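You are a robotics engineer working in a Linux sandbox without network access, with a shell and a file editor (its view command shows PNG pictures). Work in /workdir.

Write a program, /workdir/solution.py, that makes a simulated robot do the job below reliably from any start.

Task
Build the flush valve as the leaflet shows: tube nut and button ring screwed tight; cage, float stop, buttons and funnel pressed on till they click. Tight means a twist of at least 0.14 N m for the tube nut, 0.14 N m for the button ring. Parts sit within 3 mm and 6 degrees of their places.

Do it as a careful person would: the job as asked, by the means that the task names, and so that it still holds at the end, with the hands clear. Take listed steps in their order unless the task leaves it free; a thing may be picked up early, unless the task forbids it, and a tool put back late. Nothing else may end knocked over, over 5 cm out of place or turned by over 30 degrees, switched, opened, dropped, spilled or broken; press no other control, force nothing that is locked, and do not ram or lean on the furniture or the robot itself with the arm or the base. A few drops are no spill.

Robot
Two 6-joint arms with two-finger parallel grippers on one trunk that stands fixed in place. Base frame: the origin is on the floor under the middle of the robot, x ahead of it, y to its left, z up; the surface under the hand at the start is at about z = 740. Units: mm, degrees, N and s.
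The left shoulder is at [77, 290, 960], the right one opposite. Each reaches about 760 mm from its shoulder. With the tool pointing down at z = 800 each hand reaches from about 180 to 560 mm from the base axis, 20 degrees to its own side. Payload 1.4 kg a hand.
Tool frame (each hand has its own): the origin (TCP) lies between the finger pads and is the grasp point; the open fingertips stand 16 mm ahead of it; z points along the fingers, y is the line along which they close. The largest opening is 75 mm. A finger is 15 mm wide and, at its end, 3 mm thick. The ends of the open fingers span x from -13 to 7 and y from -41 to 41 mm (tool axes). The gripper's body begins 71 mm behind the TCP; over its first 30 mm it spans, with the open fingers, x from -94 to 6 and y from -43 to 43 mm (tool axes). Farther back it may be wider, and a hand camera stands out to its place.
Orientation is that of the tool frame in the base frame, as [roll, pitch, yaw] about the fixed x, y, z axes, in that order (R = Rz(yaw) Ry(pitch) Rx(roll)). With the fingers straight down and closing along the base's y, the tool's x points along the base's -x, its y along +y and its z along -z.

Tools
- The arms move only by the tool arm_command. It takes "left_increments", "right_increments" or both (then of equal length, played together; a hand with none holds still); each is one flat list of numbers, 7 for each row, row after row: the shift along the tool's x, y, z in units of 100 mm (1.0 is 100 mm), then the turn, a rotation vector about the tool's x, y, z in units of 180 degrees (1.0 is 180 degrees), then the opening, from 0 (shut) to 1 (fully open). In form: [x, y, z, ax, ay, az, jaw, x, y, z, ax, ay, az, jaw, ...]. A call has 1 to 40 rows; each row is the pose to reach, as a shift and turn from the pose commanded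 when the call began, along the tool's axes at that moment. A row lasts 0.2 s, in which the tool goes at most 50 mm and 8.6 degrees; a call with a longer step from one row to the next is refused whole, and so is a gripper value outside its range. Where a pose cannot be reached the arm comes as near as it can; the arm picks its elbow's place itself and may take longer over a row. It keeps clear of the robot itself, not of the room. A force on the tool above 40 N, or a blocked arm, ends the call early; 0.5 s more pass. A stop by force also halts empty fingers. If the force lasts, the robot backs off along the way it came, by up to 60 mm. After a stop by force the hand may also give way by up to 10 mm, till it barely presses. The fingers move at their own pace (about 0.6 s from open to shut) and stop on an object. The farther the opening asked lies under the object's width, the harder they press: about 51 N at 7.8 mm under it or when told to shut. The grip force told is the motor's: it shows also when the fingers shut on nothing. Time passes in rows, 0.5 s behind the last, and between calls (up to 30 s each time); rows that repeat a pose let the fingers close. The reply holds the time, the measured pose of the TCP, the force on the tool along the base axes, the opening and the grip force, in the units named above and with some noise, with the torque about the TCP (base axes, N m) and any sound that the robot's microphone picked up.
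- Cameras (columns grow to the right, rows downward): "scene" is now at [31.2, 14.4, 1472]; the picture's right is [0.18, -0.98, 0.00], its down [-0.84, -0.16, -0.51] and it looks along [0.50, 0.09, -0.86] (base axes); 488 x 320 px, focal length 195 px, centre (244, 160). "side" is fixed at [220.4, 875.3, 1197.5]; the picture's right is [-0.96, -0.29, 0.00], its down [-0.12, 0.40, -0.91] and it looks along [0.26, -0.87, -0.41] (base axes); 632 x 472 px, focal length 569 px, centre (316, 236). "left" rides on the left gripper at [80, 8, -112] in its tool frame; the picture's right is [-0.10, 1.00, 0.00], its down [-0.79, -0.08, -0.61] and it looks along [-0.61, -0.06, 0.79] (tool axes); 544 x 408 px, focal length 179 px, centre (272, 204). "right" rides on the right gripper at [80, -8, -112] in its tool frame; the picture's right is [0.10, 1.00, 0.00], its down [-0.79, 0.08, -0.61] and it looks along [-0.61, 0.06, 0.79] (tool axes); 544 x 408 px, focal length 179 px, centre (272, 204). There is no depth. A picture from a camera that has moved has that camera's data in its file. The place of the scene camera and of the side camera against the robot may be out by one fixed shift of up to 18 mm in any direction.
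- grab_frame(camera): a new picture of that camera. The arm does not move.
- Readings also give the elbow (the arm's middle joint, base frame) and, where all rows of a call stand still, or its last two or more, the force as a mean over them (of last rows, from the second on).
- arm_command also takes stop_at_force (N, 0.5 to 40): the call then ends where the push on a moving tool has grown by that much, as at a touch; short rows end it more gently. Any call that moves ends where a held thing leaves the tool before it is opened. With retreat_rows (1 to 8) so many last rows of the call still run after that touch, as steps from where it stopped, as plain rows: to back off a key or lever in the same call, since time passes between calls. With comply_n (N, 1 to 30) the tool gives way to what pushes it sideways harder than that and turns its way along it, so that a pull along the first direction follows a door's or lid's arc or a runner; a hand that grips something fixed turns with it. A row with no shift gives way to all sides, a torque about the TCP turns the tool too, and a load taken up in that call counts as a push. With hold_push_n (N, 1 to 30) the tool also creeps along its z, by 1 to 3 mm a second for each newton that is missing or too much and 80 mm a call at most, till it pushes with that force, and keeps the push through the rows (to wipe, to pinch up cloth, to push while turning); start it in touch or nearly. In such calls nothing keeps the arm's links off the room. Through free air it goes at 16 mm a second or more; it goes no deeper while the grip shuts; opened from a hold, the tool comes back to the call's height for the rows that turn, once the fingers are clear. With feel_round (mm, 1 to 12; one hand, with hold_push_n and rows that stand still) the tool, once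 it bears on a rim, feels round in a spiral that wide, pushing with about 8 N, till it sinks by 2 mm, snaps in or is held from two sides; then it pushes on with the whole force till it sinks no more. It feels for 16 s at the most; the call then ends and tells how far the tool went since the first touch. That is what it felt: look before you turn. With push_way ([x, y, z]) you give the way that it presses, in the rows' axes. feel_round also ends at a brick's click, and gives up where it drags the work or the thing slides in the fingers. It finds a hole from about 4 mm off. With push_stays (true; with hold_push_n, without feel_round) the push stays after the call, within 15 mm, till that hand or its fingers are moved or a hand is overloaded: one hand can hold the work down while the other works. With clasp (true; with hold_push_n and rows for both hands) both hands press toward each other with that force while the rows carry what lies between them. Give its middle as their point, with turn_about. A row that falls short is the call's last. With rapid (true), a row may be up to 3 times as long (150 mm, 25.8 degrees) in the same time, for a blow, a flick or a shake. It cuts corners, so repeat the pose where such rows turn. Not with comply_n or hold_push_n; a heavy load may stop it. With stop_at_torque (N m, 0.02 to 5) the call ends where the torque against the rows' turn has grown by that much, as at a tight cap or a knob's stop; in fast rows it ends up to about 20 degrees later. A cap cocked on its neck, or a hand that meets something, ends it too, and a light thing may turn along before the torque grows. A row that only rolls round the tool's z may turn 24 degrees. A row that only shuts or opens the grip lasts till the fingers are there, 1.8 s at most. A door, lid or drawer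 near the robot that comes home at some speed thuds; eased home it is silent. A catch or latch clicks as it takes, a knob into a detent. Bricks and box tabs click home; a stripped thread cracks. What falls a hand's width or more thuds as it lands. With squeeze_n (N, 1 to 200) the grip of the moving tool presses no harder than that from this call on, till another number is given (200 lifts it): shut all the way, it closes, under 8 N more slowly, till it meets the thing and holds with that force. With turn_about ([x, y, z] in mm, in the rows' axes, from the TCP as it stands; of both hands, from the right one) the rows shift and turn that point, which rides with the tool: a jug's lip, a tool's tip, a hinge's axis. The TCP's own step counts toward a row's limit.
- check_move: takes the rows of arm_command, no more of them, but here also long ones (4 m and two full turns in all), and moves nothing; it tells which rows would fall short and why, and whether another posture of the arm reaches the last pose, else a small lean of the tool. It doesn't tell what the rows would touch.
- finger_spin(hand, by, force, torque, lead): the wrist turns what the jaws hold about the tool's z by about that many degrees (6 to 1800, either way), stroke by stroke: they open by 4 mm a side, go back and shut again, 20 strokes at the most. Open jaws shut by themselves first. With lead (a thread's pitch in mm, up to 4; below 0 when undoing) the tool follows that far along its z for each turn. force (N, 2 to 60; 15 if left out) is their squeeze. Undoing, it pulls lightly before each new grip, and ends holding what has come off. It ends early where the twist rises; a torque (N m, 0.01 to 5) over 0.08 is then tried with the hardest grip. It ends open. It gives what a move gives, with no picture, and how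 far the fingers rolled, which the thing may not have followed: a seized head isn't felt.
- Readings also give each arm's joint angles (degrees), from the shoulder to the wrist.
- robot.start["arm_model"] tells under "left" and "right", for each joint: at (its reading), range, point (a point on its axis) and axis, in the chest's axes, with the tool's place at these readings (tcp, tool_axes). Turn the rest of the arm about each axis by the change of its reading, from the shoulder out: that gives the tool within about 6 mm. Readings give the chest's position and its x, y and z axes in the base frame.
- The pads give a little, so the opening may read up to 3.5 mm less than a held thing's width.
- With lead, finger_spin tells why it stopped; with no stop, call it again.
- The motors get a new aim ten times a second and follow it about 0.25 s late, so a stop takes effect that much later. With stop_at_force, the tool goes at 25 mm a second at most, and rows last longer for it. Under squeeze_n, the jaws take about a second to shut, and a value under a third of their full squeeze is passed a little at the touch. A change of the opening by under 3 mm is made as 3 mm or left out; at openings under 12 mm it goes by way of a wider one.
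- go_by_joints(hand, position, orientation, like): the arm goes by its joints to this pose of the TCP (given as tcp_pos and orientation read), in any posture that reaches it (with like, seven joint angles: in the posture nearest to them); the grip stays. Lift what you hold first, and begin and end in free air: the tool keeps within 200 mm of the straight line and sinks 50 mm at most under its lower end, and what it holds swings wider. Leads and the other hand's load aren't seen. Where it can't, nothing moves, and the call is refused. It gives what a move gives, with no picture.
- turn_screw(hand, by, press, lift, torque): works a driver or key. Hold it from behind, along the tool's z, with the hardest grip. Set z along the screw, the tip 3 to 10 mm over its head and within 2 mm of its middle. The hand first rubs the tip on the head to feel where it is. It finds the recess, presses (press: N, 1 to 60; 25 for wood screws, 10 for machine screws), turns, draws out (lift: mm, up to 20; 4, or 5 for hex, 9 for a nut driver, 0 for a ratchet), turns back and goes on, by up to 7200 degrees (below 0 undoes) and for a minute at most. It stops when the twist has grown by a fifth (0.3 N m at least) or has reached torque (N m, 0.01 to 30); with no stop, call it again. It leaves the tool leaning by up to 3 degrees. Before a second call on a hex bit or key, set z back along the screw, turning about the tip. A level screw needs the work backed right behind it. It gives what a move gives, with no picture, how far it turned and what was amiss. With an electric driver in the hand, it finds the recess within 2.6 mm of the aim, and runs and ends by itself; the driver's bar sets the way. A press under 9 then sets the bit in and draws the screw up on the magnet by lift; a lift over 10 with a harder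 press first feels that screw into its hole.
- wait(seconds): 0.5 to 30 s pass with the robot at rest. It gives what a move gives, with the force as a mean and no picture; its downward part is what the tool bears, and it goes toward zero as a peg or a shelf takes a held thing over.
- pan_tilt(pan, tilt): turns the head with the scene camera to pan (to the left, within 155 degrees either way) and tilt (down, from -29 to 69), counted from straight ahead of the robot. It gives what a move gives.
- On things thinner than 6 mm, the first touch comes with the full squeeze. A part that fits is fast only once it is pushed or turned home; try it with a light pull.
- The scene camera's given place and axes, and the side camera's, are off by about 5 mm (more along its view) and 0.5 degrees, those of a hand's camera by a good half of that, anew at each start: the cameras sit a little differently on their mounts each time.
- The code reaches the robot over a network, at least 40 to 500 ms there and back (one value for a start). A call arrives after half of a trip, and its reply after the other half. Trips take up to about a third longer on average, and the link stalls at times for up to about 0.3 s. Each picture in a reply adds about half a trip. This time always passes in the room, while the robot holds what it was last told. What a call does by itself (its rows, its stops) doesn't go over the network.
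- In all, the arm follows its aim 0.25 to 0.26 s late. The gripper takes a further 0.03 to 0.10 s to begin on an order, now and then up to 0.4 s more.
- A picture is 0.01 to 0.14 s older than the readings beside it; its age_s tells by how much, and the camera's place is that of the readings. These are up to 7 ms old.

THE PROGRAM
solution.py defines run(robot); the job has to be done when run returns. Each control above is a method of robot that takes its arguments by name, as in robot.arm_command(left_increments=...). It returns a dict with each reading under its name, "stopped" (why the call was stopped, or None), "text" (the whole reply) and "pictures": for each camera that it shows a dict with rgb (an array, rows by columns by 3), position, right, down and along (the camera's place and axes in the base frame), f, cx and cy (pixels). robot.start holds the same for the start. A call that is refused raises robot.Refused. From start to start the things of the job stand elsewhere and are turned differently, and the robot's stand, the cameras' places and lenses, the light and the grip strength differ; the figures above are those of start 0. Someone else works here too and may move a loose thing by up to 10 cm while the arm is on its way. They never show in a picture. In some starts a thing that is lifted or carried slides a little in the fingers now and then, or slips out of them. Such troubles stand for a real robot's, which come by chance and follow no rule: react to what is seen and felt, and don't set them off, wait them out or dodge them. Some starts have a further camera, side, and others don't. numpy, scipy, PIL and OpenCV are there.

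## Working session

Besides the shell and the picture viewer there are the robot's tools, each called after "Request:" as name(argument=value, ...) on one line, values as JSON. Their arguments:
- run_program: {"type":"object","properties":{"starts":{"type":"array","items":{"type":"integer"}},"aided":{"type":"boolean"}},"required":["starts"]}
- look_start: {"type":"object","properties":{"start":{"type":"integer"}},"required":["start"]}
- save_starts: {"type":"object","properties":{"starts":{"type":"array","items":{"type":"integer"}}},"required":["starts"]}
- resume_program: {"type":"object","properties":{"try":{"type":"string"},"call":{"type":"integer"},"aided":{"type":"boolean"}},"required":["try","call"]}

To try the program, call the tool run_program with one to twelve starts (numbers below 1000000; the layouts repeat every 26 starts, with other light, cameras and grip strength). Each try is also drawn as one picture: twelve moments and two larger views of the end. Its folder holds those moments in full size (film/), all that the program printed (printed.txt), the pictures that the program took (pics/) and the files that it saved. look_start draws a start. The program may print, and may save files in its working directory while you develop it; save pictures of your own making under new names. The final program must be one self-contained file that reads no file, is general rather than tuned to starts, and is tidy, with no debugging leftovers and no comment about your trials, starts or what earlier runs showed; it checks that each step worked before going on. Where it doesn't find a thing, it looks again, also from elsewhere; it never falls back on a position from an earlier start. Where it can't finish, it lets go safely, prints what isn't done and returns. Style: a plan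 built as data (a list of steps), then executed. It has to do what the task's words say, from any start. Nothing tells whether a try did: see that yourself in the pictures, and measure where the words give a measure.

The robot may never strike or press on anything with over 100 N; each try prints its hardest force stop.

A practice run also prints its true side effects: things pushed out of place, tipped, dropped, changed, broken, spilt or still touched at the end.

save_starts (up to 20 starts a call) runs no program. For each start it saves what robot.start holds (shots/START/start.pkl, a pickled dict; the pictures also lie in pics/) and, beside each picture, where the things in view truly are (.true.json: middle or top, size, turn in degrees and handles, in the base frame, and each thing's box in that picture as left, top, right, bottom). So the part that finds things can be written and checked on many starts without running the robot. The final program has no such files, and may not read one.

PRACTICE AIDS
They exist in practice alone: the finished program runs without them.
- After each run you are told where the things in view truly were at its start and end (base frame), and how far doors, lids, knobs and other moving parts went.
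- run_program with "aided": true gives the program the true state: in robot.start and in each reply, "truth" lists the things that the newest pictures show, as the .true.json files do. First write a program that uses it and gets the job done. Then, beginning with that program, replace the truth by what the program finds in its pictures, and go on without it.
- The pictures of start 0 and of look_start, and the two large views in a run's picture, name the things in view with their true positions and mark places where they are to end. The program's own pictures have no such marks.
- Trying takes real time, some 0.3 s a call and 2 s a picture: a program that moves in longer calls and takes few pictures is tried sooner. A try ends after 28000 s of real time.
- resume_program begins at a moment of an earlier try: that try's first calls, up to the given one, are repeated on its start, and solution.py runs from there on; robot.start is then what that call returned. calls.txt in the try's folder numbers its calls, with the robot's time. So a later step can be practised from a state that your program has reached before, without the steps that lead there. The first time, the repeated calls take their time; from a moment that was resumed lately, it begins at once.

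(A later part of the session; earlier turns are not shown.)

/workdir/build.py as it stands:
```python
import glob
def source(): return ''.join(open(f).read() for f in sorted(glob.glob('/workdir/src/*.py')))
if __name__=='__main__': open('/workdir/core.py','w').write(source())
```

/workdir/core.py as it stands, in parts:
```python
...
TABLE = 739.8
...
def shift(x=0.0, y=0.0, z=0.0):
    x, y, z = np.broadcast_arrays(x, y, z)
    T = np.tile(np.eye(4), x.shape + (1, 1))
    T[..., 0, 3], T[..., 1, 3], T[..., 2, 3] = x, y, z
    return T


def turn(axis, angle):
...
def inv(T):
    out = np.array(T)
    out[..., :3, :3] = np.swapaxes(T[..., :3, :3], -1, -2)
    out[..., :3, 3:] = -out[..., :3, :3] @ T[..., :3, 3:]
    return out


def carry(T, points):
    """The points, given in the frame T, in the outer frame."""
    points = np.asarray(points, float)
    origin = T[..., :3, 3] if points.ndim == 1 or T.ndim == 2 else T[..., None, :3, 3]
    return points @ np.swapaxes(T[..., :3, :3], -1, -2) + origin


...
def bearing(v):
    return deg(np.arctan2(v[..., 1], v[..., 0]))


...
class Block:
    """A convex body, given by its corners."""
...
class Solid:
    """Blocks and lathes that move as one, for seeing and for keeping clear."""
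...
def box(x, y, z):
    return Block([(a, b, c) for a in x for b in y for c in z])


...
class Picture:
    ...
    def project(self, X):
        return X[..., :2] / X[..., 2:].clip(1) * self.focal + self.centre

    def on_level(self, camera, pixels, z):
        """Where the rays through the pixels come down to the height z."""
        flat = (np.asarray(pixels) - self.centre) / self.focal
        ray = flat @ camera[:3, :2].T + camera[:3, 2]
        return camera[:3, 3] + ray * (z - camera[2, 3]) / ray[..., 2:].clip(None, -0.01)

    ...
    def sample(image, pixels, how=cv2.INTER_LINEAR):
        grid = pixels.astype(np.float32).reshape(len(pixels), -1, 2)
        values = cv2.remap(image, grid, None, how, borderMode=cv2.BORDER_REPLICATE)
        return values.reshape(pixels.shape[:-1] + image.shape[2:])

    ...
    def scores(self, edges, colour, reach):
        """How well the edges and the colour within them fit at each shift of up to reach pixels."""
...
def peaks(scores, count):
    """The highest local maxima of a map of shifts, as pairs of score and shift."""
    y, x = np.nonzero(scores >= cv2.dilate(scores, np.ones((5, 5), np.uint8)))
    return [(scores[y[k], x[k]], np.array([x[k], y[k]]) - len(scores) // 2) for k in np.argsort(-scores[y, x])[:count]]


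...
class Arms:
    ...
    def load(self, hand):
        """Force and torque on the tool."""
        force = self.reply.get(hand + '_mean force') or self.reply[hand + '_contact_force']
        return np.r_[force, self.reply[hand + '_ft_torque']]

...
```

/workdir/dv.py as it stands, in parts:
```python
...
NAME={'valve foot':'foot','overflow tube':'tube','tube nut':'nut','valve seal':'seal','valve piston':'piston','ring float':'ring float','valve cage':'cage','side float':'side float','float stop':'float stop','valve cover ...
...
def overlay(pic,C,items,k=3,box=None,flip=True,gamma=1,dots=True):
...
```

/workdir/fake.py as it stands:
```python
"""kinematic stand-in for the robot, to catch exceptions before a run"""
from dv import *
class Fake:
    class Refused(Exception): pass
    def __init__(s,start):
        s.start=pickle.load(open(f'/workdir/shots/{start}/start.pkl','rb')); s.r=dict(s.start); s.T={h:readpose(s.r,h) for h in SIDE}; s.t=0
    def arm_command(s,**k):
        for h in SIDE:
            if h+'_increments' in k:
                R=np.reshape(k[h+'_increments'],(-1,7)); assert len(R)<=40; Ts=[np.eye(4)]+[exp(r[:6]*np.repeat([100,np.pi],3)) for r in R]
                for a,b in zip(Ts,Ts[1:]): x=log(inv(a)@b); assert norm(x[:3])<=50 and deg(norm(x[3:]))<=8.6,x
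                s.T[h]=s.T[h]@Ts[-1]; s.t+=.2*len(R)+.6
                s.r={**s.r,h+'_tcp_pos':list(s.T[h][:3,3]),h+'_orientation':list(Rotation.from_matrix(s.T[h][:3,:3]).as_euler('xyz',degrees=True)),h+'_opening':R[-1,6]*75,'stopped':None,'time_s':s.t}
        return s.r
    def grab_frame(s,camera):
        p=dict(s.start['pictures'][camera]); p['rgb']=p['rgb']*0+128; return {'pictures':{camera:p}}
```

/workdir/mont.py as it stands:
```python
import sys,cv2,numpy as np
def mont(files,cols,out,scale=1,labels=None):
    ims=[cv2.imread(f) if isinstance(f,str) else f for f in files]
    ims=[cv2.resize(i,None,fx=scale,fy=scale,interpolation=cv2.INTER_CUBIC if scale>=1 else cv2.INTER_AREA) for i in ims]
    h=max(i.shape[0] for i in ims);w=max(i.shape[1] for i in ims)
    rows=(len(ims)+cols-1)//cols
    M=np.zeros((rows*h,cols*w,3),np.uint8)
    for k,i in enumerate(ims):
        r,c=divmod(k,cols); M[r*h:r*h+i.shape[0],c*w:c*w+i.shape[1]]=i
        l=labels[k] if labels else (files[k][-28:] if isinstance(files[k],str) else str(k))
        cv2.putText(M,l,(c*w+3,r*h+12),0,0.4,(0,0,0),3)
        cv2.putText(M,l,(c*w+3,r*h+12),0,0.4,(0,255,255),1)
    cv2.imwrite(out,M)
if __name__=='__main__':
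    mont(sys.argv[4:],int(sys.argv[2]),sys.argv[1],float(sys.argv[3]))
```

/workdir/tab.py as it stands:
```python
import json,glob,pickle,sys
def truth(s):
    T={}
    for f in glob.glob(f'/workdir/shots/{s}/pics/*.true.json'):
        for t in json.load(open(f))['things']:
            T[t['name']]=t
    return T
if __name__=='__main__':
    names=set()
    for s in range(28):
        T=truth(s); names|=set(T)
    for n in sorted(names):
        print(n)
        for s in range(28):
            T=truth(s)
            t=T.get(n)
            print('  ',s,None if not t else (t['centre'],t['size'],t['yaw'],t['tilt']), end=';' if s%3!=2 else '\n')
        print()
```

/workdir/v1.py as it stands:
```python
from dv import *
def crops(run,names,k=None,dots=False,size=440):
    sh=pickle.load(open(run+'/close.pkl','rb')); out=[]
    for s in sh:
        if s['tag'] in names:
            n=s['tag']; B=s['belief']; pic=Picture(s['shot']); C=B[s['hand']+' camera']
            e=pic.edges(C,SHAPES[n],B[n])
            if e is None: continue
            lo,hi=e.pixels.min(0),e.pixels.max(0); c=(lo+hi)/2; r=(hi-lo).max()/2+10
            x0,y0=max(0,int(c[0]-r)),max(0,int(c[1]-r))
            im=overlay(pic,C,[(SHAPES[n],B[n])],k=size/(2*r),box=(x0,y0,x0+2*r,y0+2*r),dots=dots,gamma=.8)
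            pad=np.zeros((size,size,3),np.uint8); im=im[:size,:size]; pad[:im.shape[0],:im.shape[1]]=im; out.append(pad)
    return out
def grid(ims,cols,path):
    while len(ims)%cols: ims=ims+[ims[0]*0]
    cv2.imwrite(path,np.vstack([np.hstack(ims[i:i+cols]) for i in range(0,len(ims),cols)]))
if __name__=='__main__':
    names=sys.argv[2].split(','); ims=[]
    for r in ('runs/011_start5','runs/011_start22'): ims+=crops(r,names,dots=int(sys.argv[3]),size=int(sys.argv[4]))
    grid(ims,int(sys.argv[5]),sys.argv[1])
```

View /workdir/start0/pics/000_scene.png

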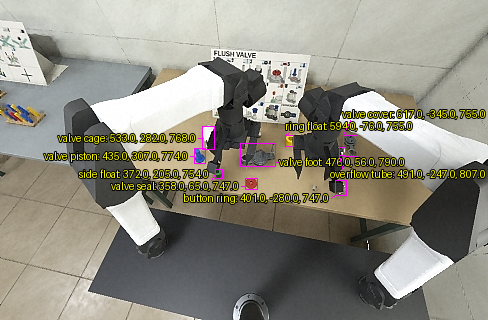

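```bash
cd /workdir && ls v pics runs | head -150; cat t6.py; python3 -c "
import tab,json
T=tab.truth(5)
for n,t in T.items(): print(n,t)
"
```

```text
pics:

runs:
002_start1
004_start1
005_start1
006_start1
007_start1
008_start0
008_start10
008_start3
008_start8
009_start12
009_start13
009_start14
009_start17
009_start19
009_start23
009_start24
009_start28
009_start5
009_start6
010_start5
011_start22
011_start5

v:
a.png
b.png
fit.txt
from dv import *
from fake import Fake
S=Scene(Fake(5)); B=S.belief
F=shift(350,-60,TABLE)@turn('z',-90); B.put('foot',None,F,spread(1,1)); B.put('tube',None,F@shift(64,0,16),spread(1,1))
def show(n,T,lean,h='right',sp=4):
    g=Grasp(*GRIPS[n][0],lean); P=T@g.tool(HEADINGS); q=B.reach(h,P); print(n,lean); print(' hd    ',' '.join('%4d'%v for v in HEADINGS)); print(' margin',' '.join('%4d'%v for v in joint_margin(q)));print(' raised',' '.join('%4d'%v for v in joint_margin(B.reach(h,shift(z=138)@P))))
    for k,(s,Ts) in enumerate(S.arm_solids(h,q,g.opening(sp))[:3]):
        for m in S.parts(): 
            c=clearance(s,Ts,[(SHAPES[m],B[m])])
            if c.min()<8: print(' %d %-4s'%(k,m[:4]),' '.join('%4d'%v for v in c))
show('nut',F@shift(64,0,24),-30)
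B.put('nut',None,F@shift(64,0,24),spread(1,1))
show('seal',F@shift(0,0,16),-25);show('seal',F@shift(0,0,16),0);show('seal',F@shift(0,0,16),25)
print(LEANS[grasps('seal')[1][:,0]])
valve foot {'name': 'valve foot', 'centre': [539.0, 80.0, 790.0], 'size': [150.0, 72.0, 100.0], 'yaw': 89.0, 'tilt': 0, 'foot_top_z': [740.0, 840.0], 'box': [231, 208, 264, 235]}
valve seal {'name': 'valve seal', 'centre': [393.0, 286.0, 747.0], 'size': [47.0, 47.0, 14.0], 'yaw': 127.0, 'tilt': 0, 'foot_top_z': [740.0, 754.0], 'box': [307, 143, 332, 167]}
valve piston {'name': 'valve piston', 'centre': [550.0, 372.0, 774.0], 'size': [43.0, 43.0, 68.0], 'yaw': 162.0, 'tilt': 0, 'foot_top_z': [740.0, 808.0], 'box': [347, 207, 363, 222]}
ring float {'name': 'ring float', 'centre': [400.0, 378.0, 755.0], 'size': [43.0, 43.0, 30.0], 'yaw': 42.0, 'tilt': 0, 'foot_top_z': [740.0, 770.0], 'box': [355, 142, 387, 171]}
overflow tube {'name': 'overflow tube', 'centre': [691.0, -9.0, 807.0], 'size': [26.0, 26.0, 134.0], 'yaw': -56.0, 'tilt': 0, 'foot_top_z': [740.0, 874.0]}
side float {'name': 'side float', 'centre': [437.0, 472.0, 754.0], 'size': [29.0, 29.0, 28.0], 'yaw': 163.0, 'tilt': 0, 'foot_top_z': [740.0, 768.0], 'box': [404, 159, 430, 180]}
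valve cover {'name': 'valve cover', 'centre': [675.0, -260.0, 755.0], 'size': [111.0, 58.0, 31.0], 'yaw': -179.0, 'tilt': 0, 'foot_top_z': [740.0, 771.0], 'box': [123, 250, 152, 275]}
tube nut {'name': 'tube nut', 'centre': [552.0, -142.0, 747.0], 'size': [41.0, 41.0, 15.0], 'yaw': 62.0, 'tilt': 0, 'foot_top_z': [740.0, 755.0], 'box': [143, 223, 163, 238]}
valve cage {'name': 'valve cage', 'centre': [635.0, 289.0, 768.0], 'size': [57.0, 57.0, 100.0], 'yaw': -173.0, 'tilt': 90, 'foot_top_z': [740.0, 797.0], 'box': [298, 237, 323, 262]}
float stop {'name': 'float stop', 'centre': [365.0, 108.0, 748.0], 'size': [16.0, 16.0, 17.0], 'yaw': -26.0, 'tilt': 0, 'foot_top_z': [740.0, 757.0], 'box': [221, 147, 231, 158]}
button ring {'name': 'button ring', 'centre': [432.0, 41.0, 747.0], 'size': [55.0, 55.0, 15.0], 'yaw': -7.0, 'tilt': 0, 'foot_top_z': [740.0, 755.0], 'box': [190, 172, 218, 198]}
large flush button {'name': 'large flush button', 'centre': [619.0, -145.0, 749.0], 'size': [21.0, 21.0, 19.0], 'yaw': 69.0, 'tilt': 0, 'foot_top_z': [740.0, 759.0], 'box': [159, 243, 169, 253]}
small flush button {'name': 'small flush button', 'centre': [510.0, -43.0, 747.0], 'size': [15.0, 15.0, 19.0], 'yaw': 152.0, 'tilt': 87, 'foot_top_z': [739.0, 755.0], 'box': [179, 211, 186, 220]}
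overflow funnel {'name': 'overflow funnel', 'centre': [547.0, -238.0, 753.0], 'size': [41.0, 41.0, 26.0], 'yaw': 130.0, 'tilt': 0, 'foot_top_z': [740.0, 766.0], 'box': [105, 225, 128, 242]}
```

```bash
cd /workdir && python3 -c "
from dv import *
import tab
for r in sorted(glob.glob('runs/00[89]_*')):
    sh=pickle.load(open(r+'/shots.pkl','rb'))
    s=int(r.split('start')[-1])
    print(r,len(sh),[x['tag'] for x in sh][:3], sh[0].keys())
    break
for s in range(26):
    T=tab.truth(s); print(s,[(n,t['centre'],t['size'],t['yaw']) for n,t in T.items() if n not in NAME])
"; tail -30 runs/009_start6/printed.txt | cut -c1-300
```

```text
runs/008_start0 32 ['park', 'park', 'survey'] dict_keys(['position', 'right', 'down', 'along', 'f', 'cx', 'cy', 'age_s', 'rgb', 'tag', 'cam', 'read', 'truth'])
0 []
1 [('leaflet', [693.0, -58.0, 873.0], [420.0, 193.0, 265.0], -94.0)]
2 []
3 []
4 []
5 []
6 [('leaflet', [739.0, -107.0, 873.0], [420.0, 193.0, 265.0], -133.0)]
7 []
8 []
9 []
10 []
11 []
12 []
13 []
14 []
15 []
16 []
17 []
18 []
19 []
20 []
21 []
22 []
23 []
24 [('leaflet', [760.0, 157.0, 873.0], [420.0, 193.0, 265.0], -94.0)]
25 []
```

View /workdir/v/a.png

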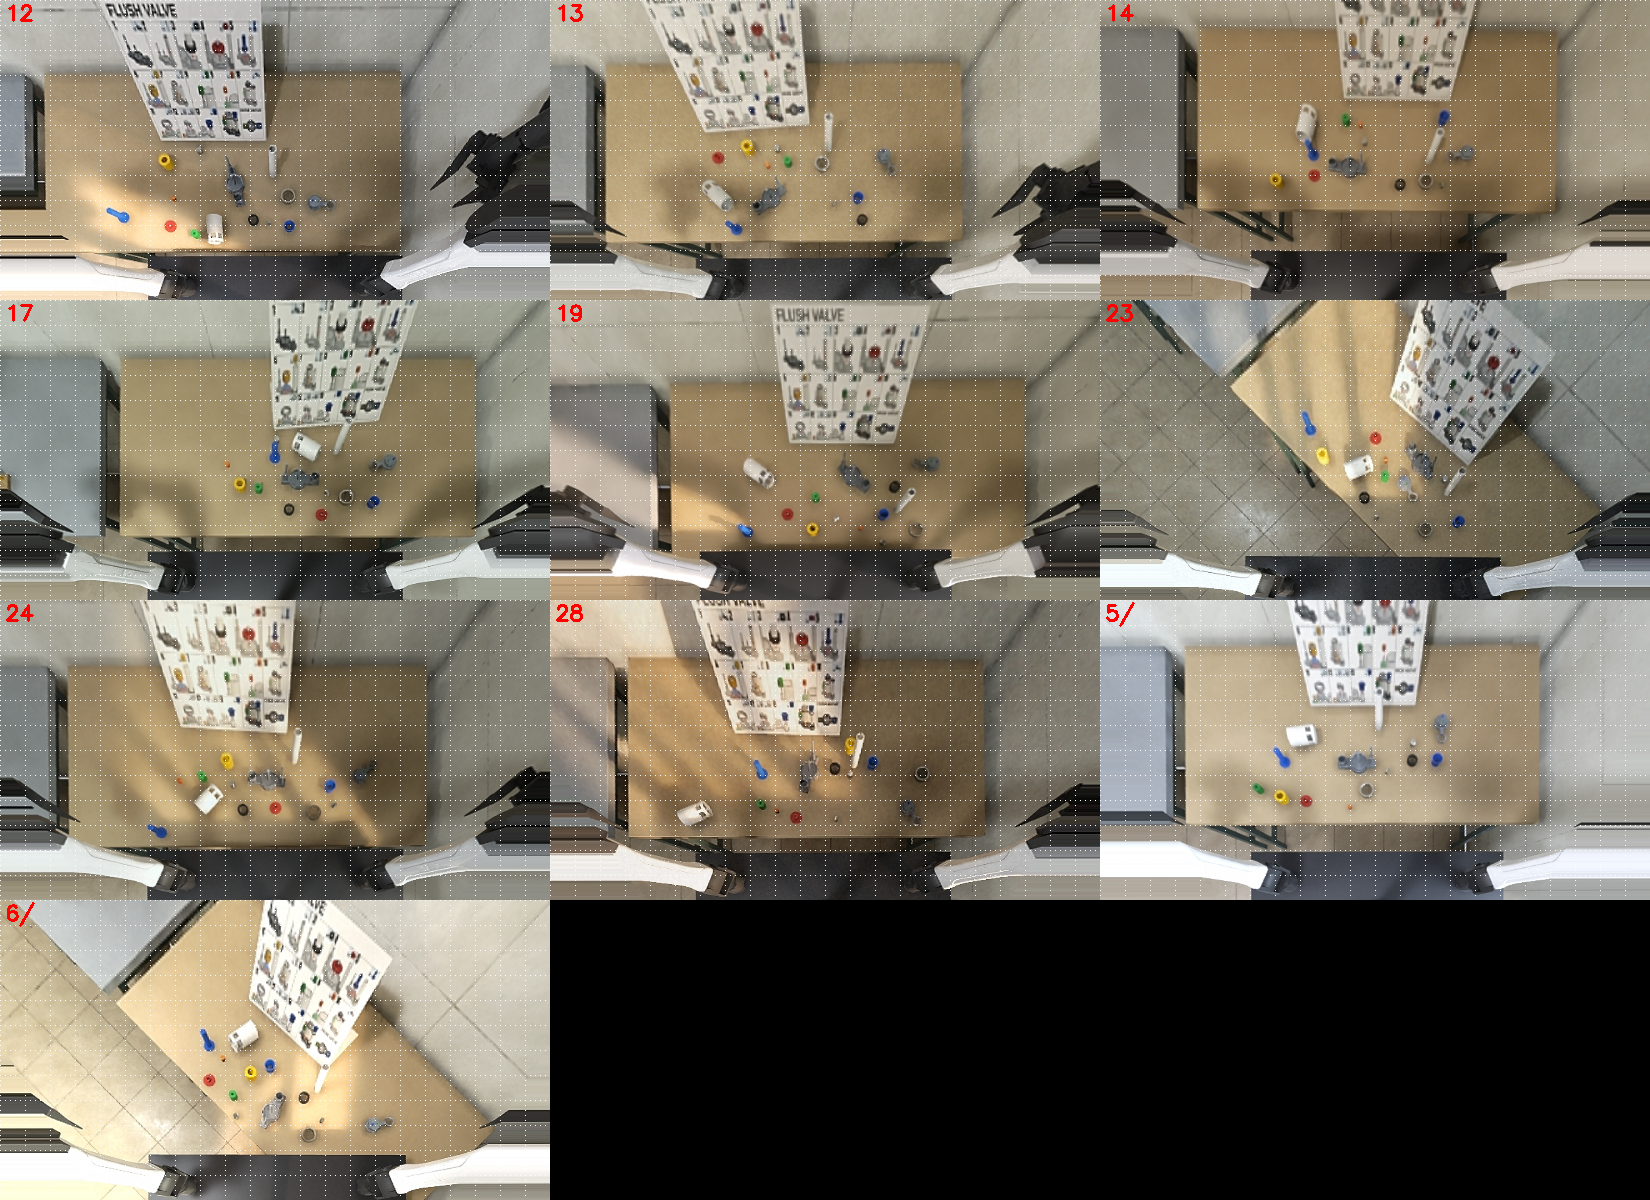

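```bash
cd /workdir && cat > src/h_find.py <<'EOF'


# ---------------------------------------------------------------- finding things

TABLE_HALF = np.array([357, 710.0])
TABLE_TOP = Solid(box((-357, 357), (-710, 710), (-1, 0)))
WALLS = Solid(box((365, 600), (-1000, 1000), (0, 900)), box((-600, 600), (-1000, -720), (0, 900)))
LEAFLET = Solid(Block([(x + t, y, z) for x, z in ((0, 0), (186, 263)) for y in (-210, 210) for t in (0, 4)]))
LEAFLET_ROOM = Solid(Block([(x, y, z) for x, z in ((-8, 0), (180, 275), (210, 275), (210, 0)) for y in (-222, 222)]))


def overhead(picture):
    """The picture as a camera in the same place would take it if it looked straight down, at 4 mm a pixel."""
    eye = picture.stated[:3, 3]
    v, u = np.mgrid[:330, :560]
    ground = np.dstack([1400.0 - 4 * v, 1120.0 - 4 * u, 0 * u + TABLE])
    return Picture(dict(rgb=picture.sample(picture.rgb, picture.project(carry(inv(picture.stated), ground))),
                        f=(eye[2] - TABLE) / 4, cx=(1122 - eye[1]) / 4, cy=(1402 - eye[0]) / 4, position=eye,
                        right=[0, -1, 0], down=[-1, 0, 0], along=[0, 0, -1]))


def locate(picture, camera, solid, colour, guesses, reach, screens=()):
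    """Slides each guessed pose over the table by up to reach pixels; returns pairs of score and pose, best first."""
    found = []
    for T in guesses:
        edges = picture.edges(camera, solid, T, screens)
        if edges:
            (score, offset), = peaks(picture.scores(edges, colour, reach), 1)
            middle = carry(T, edges.points.mean(0))
            moved = picture.on_level(camera, picture.project(carry(inv(camera), middle)) + offset, middle[2])
            found.append((score * min(1, 0.3 + edges.seen), shift(*moved - middle) @ T))
    return sorted(found, key=lambda pair: -pair[0])


def find_furniture(picture):
    """The poses of the table and of the leaflet on it, and the worse of their scores."""
    top = overhead(picture)

    def best(solid, colour, guesses, yaws):
        T = locate(top, top.stated, solid, colour, guesses, 60 if len(guesses) > 50 else 35)[0][1]
        return locate(top, top.stated, solid, colour, T @ turn('z', yaws), 8)[0]

    score, table = best(TABLE_TOP, 'wood', shift(600, 0, TABLE) @ turn('z', np.arange(-60, 61, 2)), np.arange(-1, 1.1, 0.5))
    guesses = [table @ shift(x, y) @ turn('z', yaw) for x in (0, 150) for y in range(-450, 451, 150) for yaw in (-5, 0, 5)]
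    second, leaflet = best(LEAFLET, 'white', guesses, np.arange(-4, 4.1))
    return table, leaflet, (score, second)
EOF
sed -i '/^TABLE_HALF = np.array(\[360/d' src/i_skills.py
cat > t7.py <<'EOF'
from dv import *
from v1 import grid
ims=[]
for r in sorted(glob.glob('runs/00[89]_*')):
    sh=pickle.load(open(r+'/shots.pkl','rb'))
    for s in sh:
        if s['tag']=='park' and s['cam']=='scene':
            pic=Picture(s); t=time.time(); table,leaf,sc=find_furniture(pic)
            tr=[(t['centre'],t['yaw']) for t in s['truth'] if t['name']=='leaflet']
            print(r,round(time.time()-t,2),np.round(sc,2),table[:2,3],bearing(table[:2,0]).round(1),carry(leaf,LEAFLET.middle),bearing(leaf[:2,0]).round(1),tr, s['read'].get('head pan, tilt'))
            top=overhead(pic)
            ims.append(overlay(top,top.stated,[(TABLE_TOP,table),(LEAFLET,leaf)],k=1,flip=False)); break
grid(ims,3,'v/a.png')
EOF
python3 t7.py
```

```text
Traceback (most recent call last):
  File "/workdir/t7.py", line 9, in <module>
    tr=[(t['centre'],t['yaw']) for t in s['truth'] if t['name']=='leaflet']
                                                      ~^^^^^^^^
TypeError: string indices must be integers, not 'str'
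```

View /workdir/v/a.png

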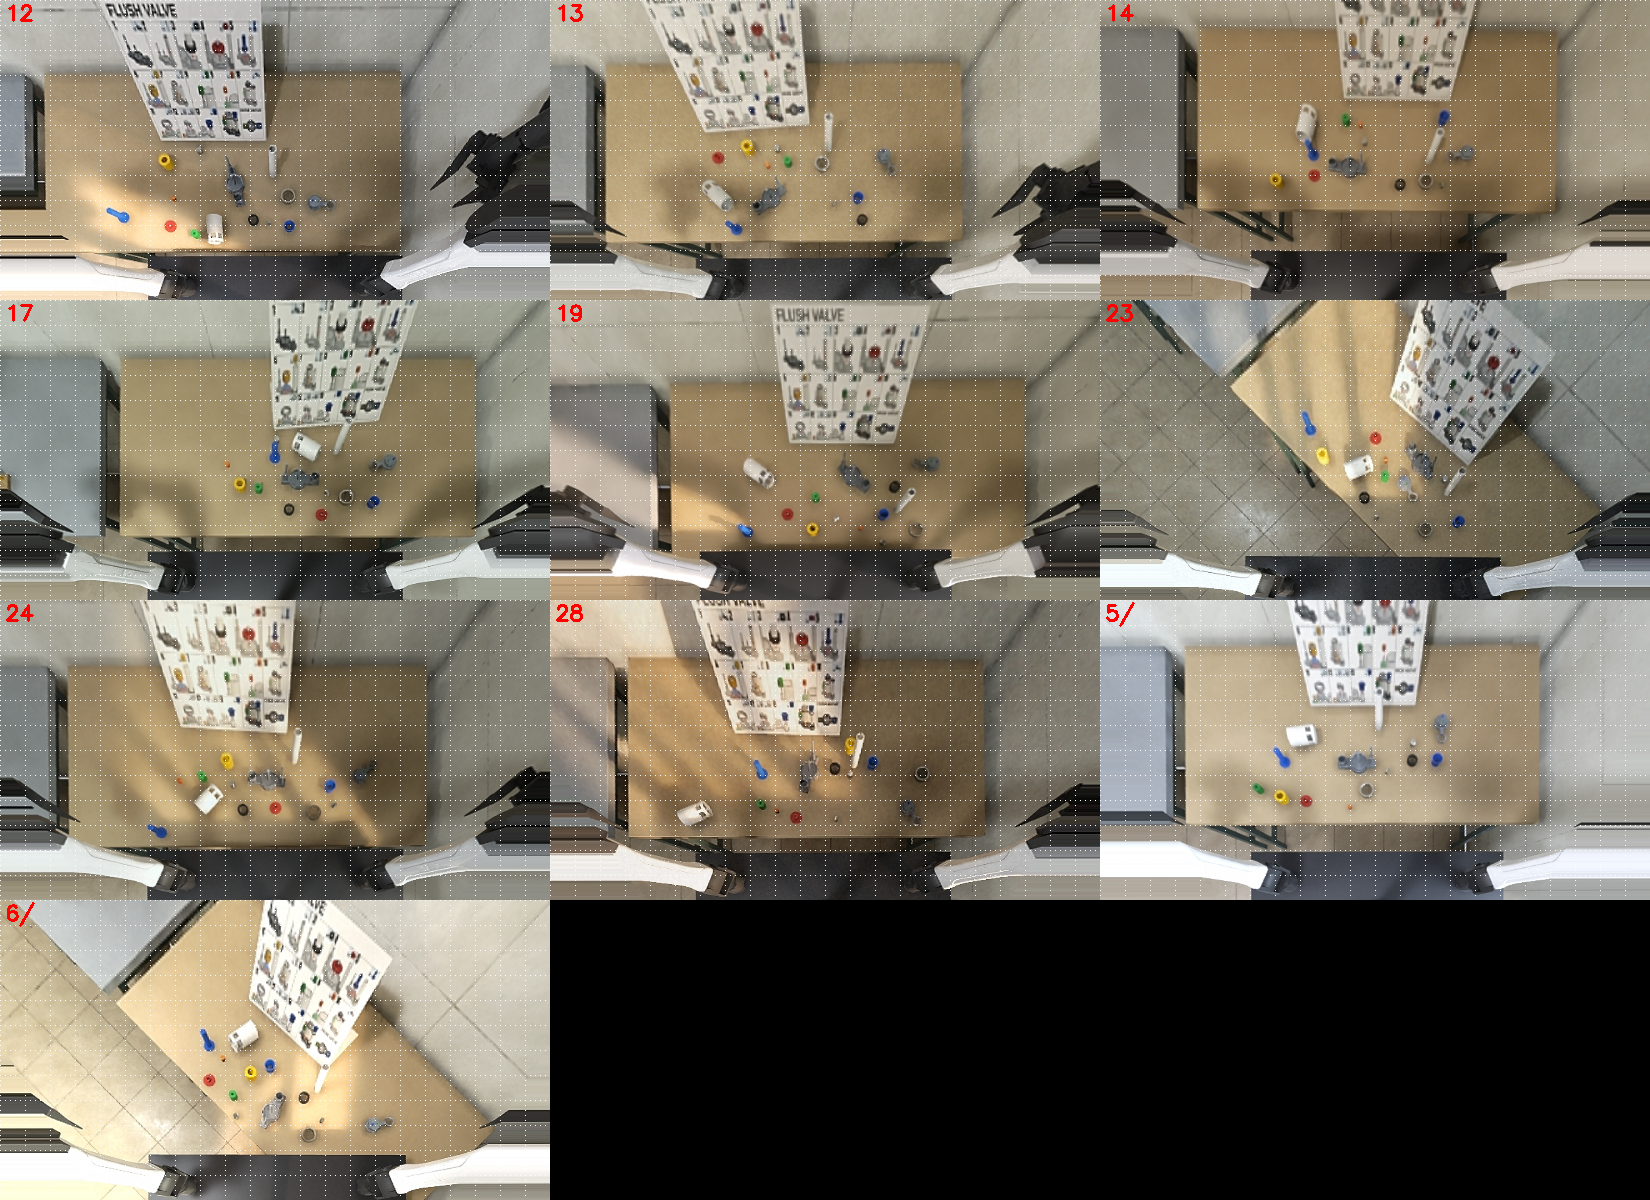

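```bash
cd /workdir && python3 -c "
from dv import *
s=pickle.load(open('runs/009_start6/shots.pkl','rb'))[0]
print(type(s['truth']), str(s['truth'])[:1500])
"; sed -i "s/for t in s\['truth'\] if/for t in s['truth']['things'] if/" t7.py; python3 t7.py
```

```text
<class 'dict'> {'valve foot': {'name': 'valve foot', 'centre': [359.0, 18.0, 790.0], 'size': [150.0, 72.0, 100.0], 'yaw': -31.0, 'tilt': 0, 'foot_top_z': [740.0, 840.0]}, 'valve seal': {'name': 'valve seal', 'centre': [486.0, 271.0, 747.0], 'size': [47.0, 47.0, 14.0], 'yaw': -179.0, 'tilt': 0, 'foot_top_z': [740.0, 754.0]}, 'valve piston': {'name': 'valve piston', 'centre': [625.0, 271.0, 774.0], 'size': [43.0, 43.0, 68.0], 'yaw': 47.0, 'tilt': 0, 'foot_top_z': [740.0, 808.0]}, 'ring float': {'name': 'ring float', 'centre': [501.0, 101.0, 755.0], 'size': [43.0, 43.0, 30.0], 'yaw': -141.0, 'tilt': 0, 'foot_top_z': [740.0, 770.0]}, 'overflow tube': {'name': 'overflow tube', 'centre': [447.0, -160.0, 807.0], 'size': [26.0, 26.0, 134.0], 'yaw': -124.0, 'tilt': 0, 'foot_top_z': [740.0, 874.0]}, 'side float': {'name': 'side float', 'centre': [417.0, 171.0, 754.0], 'size': [29.0, 29.0, 28.0], 'yaw': 34.0, 'tilt': 0, 'foot_top_z': [740.0, 768.0]}, 'valve cover': {'name': 'valve cover', 'centre': [307.0, -405.0, 755.0], 'size': [111.0, 58.0, 31.0], 'yaw': -78.0, 'tilt': 0, 'foot_top_z': [740.0, 771.0]}, 'tube nut': {'name': 'tube nut', 'centre': [412.0, -108.0, 747.0], 'size': [41.0, 41.0, 15.0], 'yaw': 64.0, 'tilt': 0, 'foot_top_z': [740.0, 755.0]}, 'valve cage': {'name': 'valve cage', 'centre': [638.0, 130.0, 768.0], 'size': [57.0, 57.0, 100.0], 'yaw': 35.0, 'tilt': 90, 'foot_top_z': [740.0, 797.0]}, 'float stop': {'name': 'float stop', 'centre': [569.0, 214.0, 748.0], 'size': [16.0, 16.0, 17.0], Traceback (most recent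 call last):
  File "/workdir/t7.py", line 9, in <module>
    tr=[(t['centre'],t['yaw']) for t in s['truth']['things'] if t['name']=='leaflet']
                                        ~~~~~~~~~~^^^^^^^^^^
KeyError: 'things'
```

```bash
cd /workdir && sed -i "s/for t in s\['truth'\]\['things'\] if/for t in s['truth'].values() if/" t7.py; python3 t7.py
```

```text
runs/008_start0 1.98 [0.85 0.73] [656.02 -16.  ] 0.5 [781.98  90.62 871.3 ] 3.5 [] [-0.1, 58.0]
runs/008_start10 1.73 [0.71 0.91] [664.02   4.  ] -0.5 [821.67  64.36 871.3 ] -8.5 [] [0.0, 58.0]
runs/008_start3 1.74 [0.75 0.94] [644.01  -8.  ] 0.5 [827.39   0.58 871.3 ] 6.5 [] [0.0, 57.9]
runs/008_start8 1.82 [0.7  0.55] [571.99 -92.03] -0.5 [ 764.77 -157.98  871.3 ] 3.5 [] [0.0, 58.0]
runs/009_start12 1.74 [0.8  0.82] [555.99 208.06] 0.5 [726.26 249.58 871.3 ] 0.5 [] [0.0, 58.0]
runs/009_start13 1.72 [0.85 0.77] [596.   164.05] 0.5 [784.18 282.65 871.3 ] 3.5 [] [-0.1, 58.0]
runs/009_start14 1.9 [0.6  0.93] [720.03 -12.  ] -0.5 [897.72 -90.49 871.3 ] -2.5 [] [0.0, 58.0]
runs/009_start17 1.98 [0.87 0.78] [612.   -88.02] 0.0 [ 797.69 -196.6   871.3 ] 4.0 [] [0.0, 57.9]
runs/009_start19 1.76 [0.82 0.76] [555.99 -92.03] 0.5 [719.73 -64.73 871.3 ] -0.5 [] [0.1, 57.9]
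runs/009_start23 1.73 [0.79 0.91] [ 624.01 -140.04] -45.5 [ 751.33 -274.09  871.3 ] -41.5 [] [0.0, 58.0]
runs/009_start24 1.72 [0.65 0.8 ] [579.99 104.03] 0.0 [737.36 158.43 871.3 ] -3.0 [([760.0, 157.0, 873.0], -94.0)] [0.0, 58.1]
runs/009_start28 1.69 [0.88 0.74] [608.    76.02] 0.0 [752.99 149.55 871.3 ] 1.0 [] [0.0, 58.0]
runs/009_start5 1.69 [0.94 0.99] [664.02  52.01] 0.5 [872.97  50.55 871.3 ] 0.5 [] [0.1, 58.1]
runs/009_start6 1.84 [0.68 0.85] [567.99 -88.02] -44.5 [ 732.26 -103.47  871.3 ] -40.5 [([739.0, -107.0, 873.0], -133.0)] [0.1, 58.0]
```

View /workdir/v/a.png

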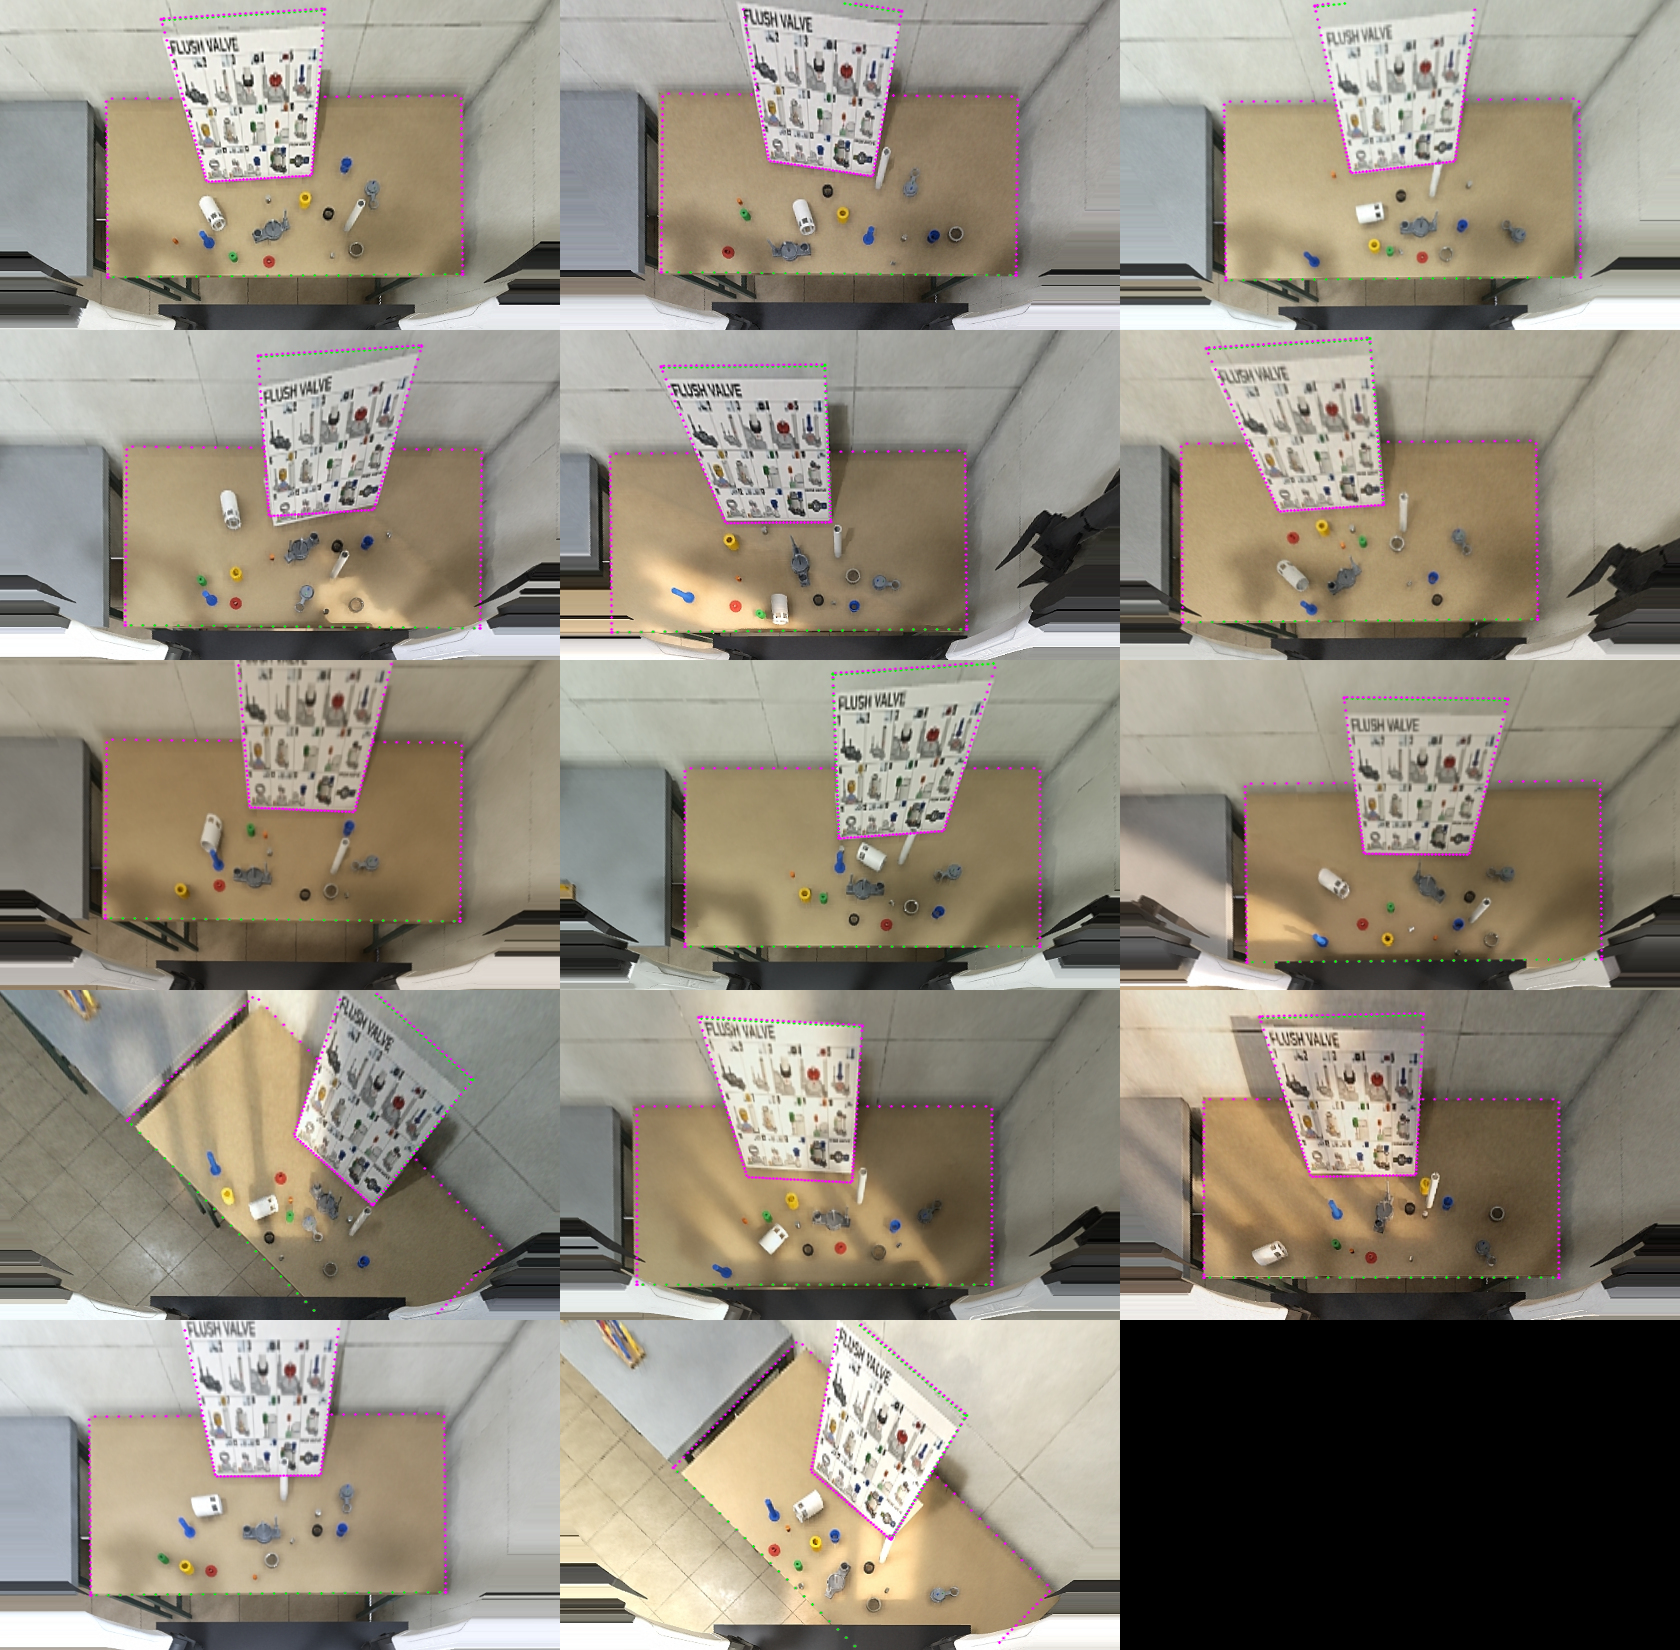

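```bash
cd /workdir && sed -i 's/((0, 0), (186, 263))/((0, 0), (138, 263))/; s/((-8, 0), (180, 275), (210, 275), (210, 0))/((-6, 0), (136, 272), (155, 272), (200, 0))/; s/for yaw in (-5, 0, 5)\]/for yaw in (-8, -3, 3, 8)]/; s/60 if len(guesses) > 50 else 35/60 if solid is TABLE_TOP else 35/' src/h_find.py && python3 t7.py
```

```text
runs/008_start0 1.98 [0.85 1.17] [656.02 -16.  ] 0.5 [759.28  89.74 871.3 ] 3.5 [] [-0.1, 58.0]
runs/008_start10 1.92 [0.71 1.12] [664.02   4.  ] -0.5 [803.06  68.06 871.3 ] -7.5 [] [0.0, 58.0]
runs/008_start3 1.81 [0.75 0.71] [644.01  -8.  ] 0.5 [789.93  -8.81 871.3 ] 6.5 [] [0.0, 57.9]
runs/008_start8 1.89 [0.7  0.66] [571.99 -92.03] -0.5 [ 745.55 -160.4   871.3 ] 6.5 [] [0.0, 58.0]
runs/009_start12 1.84 [0.8  1.21] [555.99 208.06] 0.5 [714.41 246.32 871.3 ] -0.5 [] [0.0, 58.0]
runs/009_start13 2.02 [0.85 1.05] [596.   164.05] 0.5 [764.99 278.61 871.3 ] 3.5 [] [-0.1, 58.0]
runs/009_start14 1.9 [0.6  0.96] [720.03 -12.  ] -0.5 [878.76 -84.32 871.3 ] -4.5 [] [0.0, 58.0]
runs/009_start17 1.97 [0.87 1.05] [612.   -88.02] 0.0 [ 773.48 -194.66  871.3 ] 6.0 [] [0.0, 57.9]
runs/009_start19 1.91 [0.82 1.09] [555.99 -92.03] 0.5 [701.98 -65.1  871.3 ] 0.5 [] [0.1, 57.9]
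runs/009_start23 1.96 [0.79 1.14] [ 624.01 -140.04] -45.5 [ 730.72 -261.78  871.3 ] -41.5 [] [0.0, 58.0]
runs/009_start24 1.97 [0.65 1.03] [579.99 104.03] 0.0 [757.24 159.04 871.3 ] -1.0 [([760.0, 157.0, 873.0], -94.0)] [0.0, 58.1]
runs/009_start28 1.94 [0.88 0.72] [608.    76.02] 0.0 [747.98 145.61 871.3 ] 4.0 [] [0.0, 58.0]
runs/009_start5 2.04 [0.94 1.04] [664.02  52.01] 0.5 [852.87  50.43 871.3 ] 0.5 [] [0.1, 58.1]
runs/009_start6 1.89 [0.68 1.18] [567.99 -88.02] -44.5 [721.11 -98.18 871.3 ] -42.5 [([739.0, -107.0, 873.0], -133.0)] [0.1, 58.0]
```

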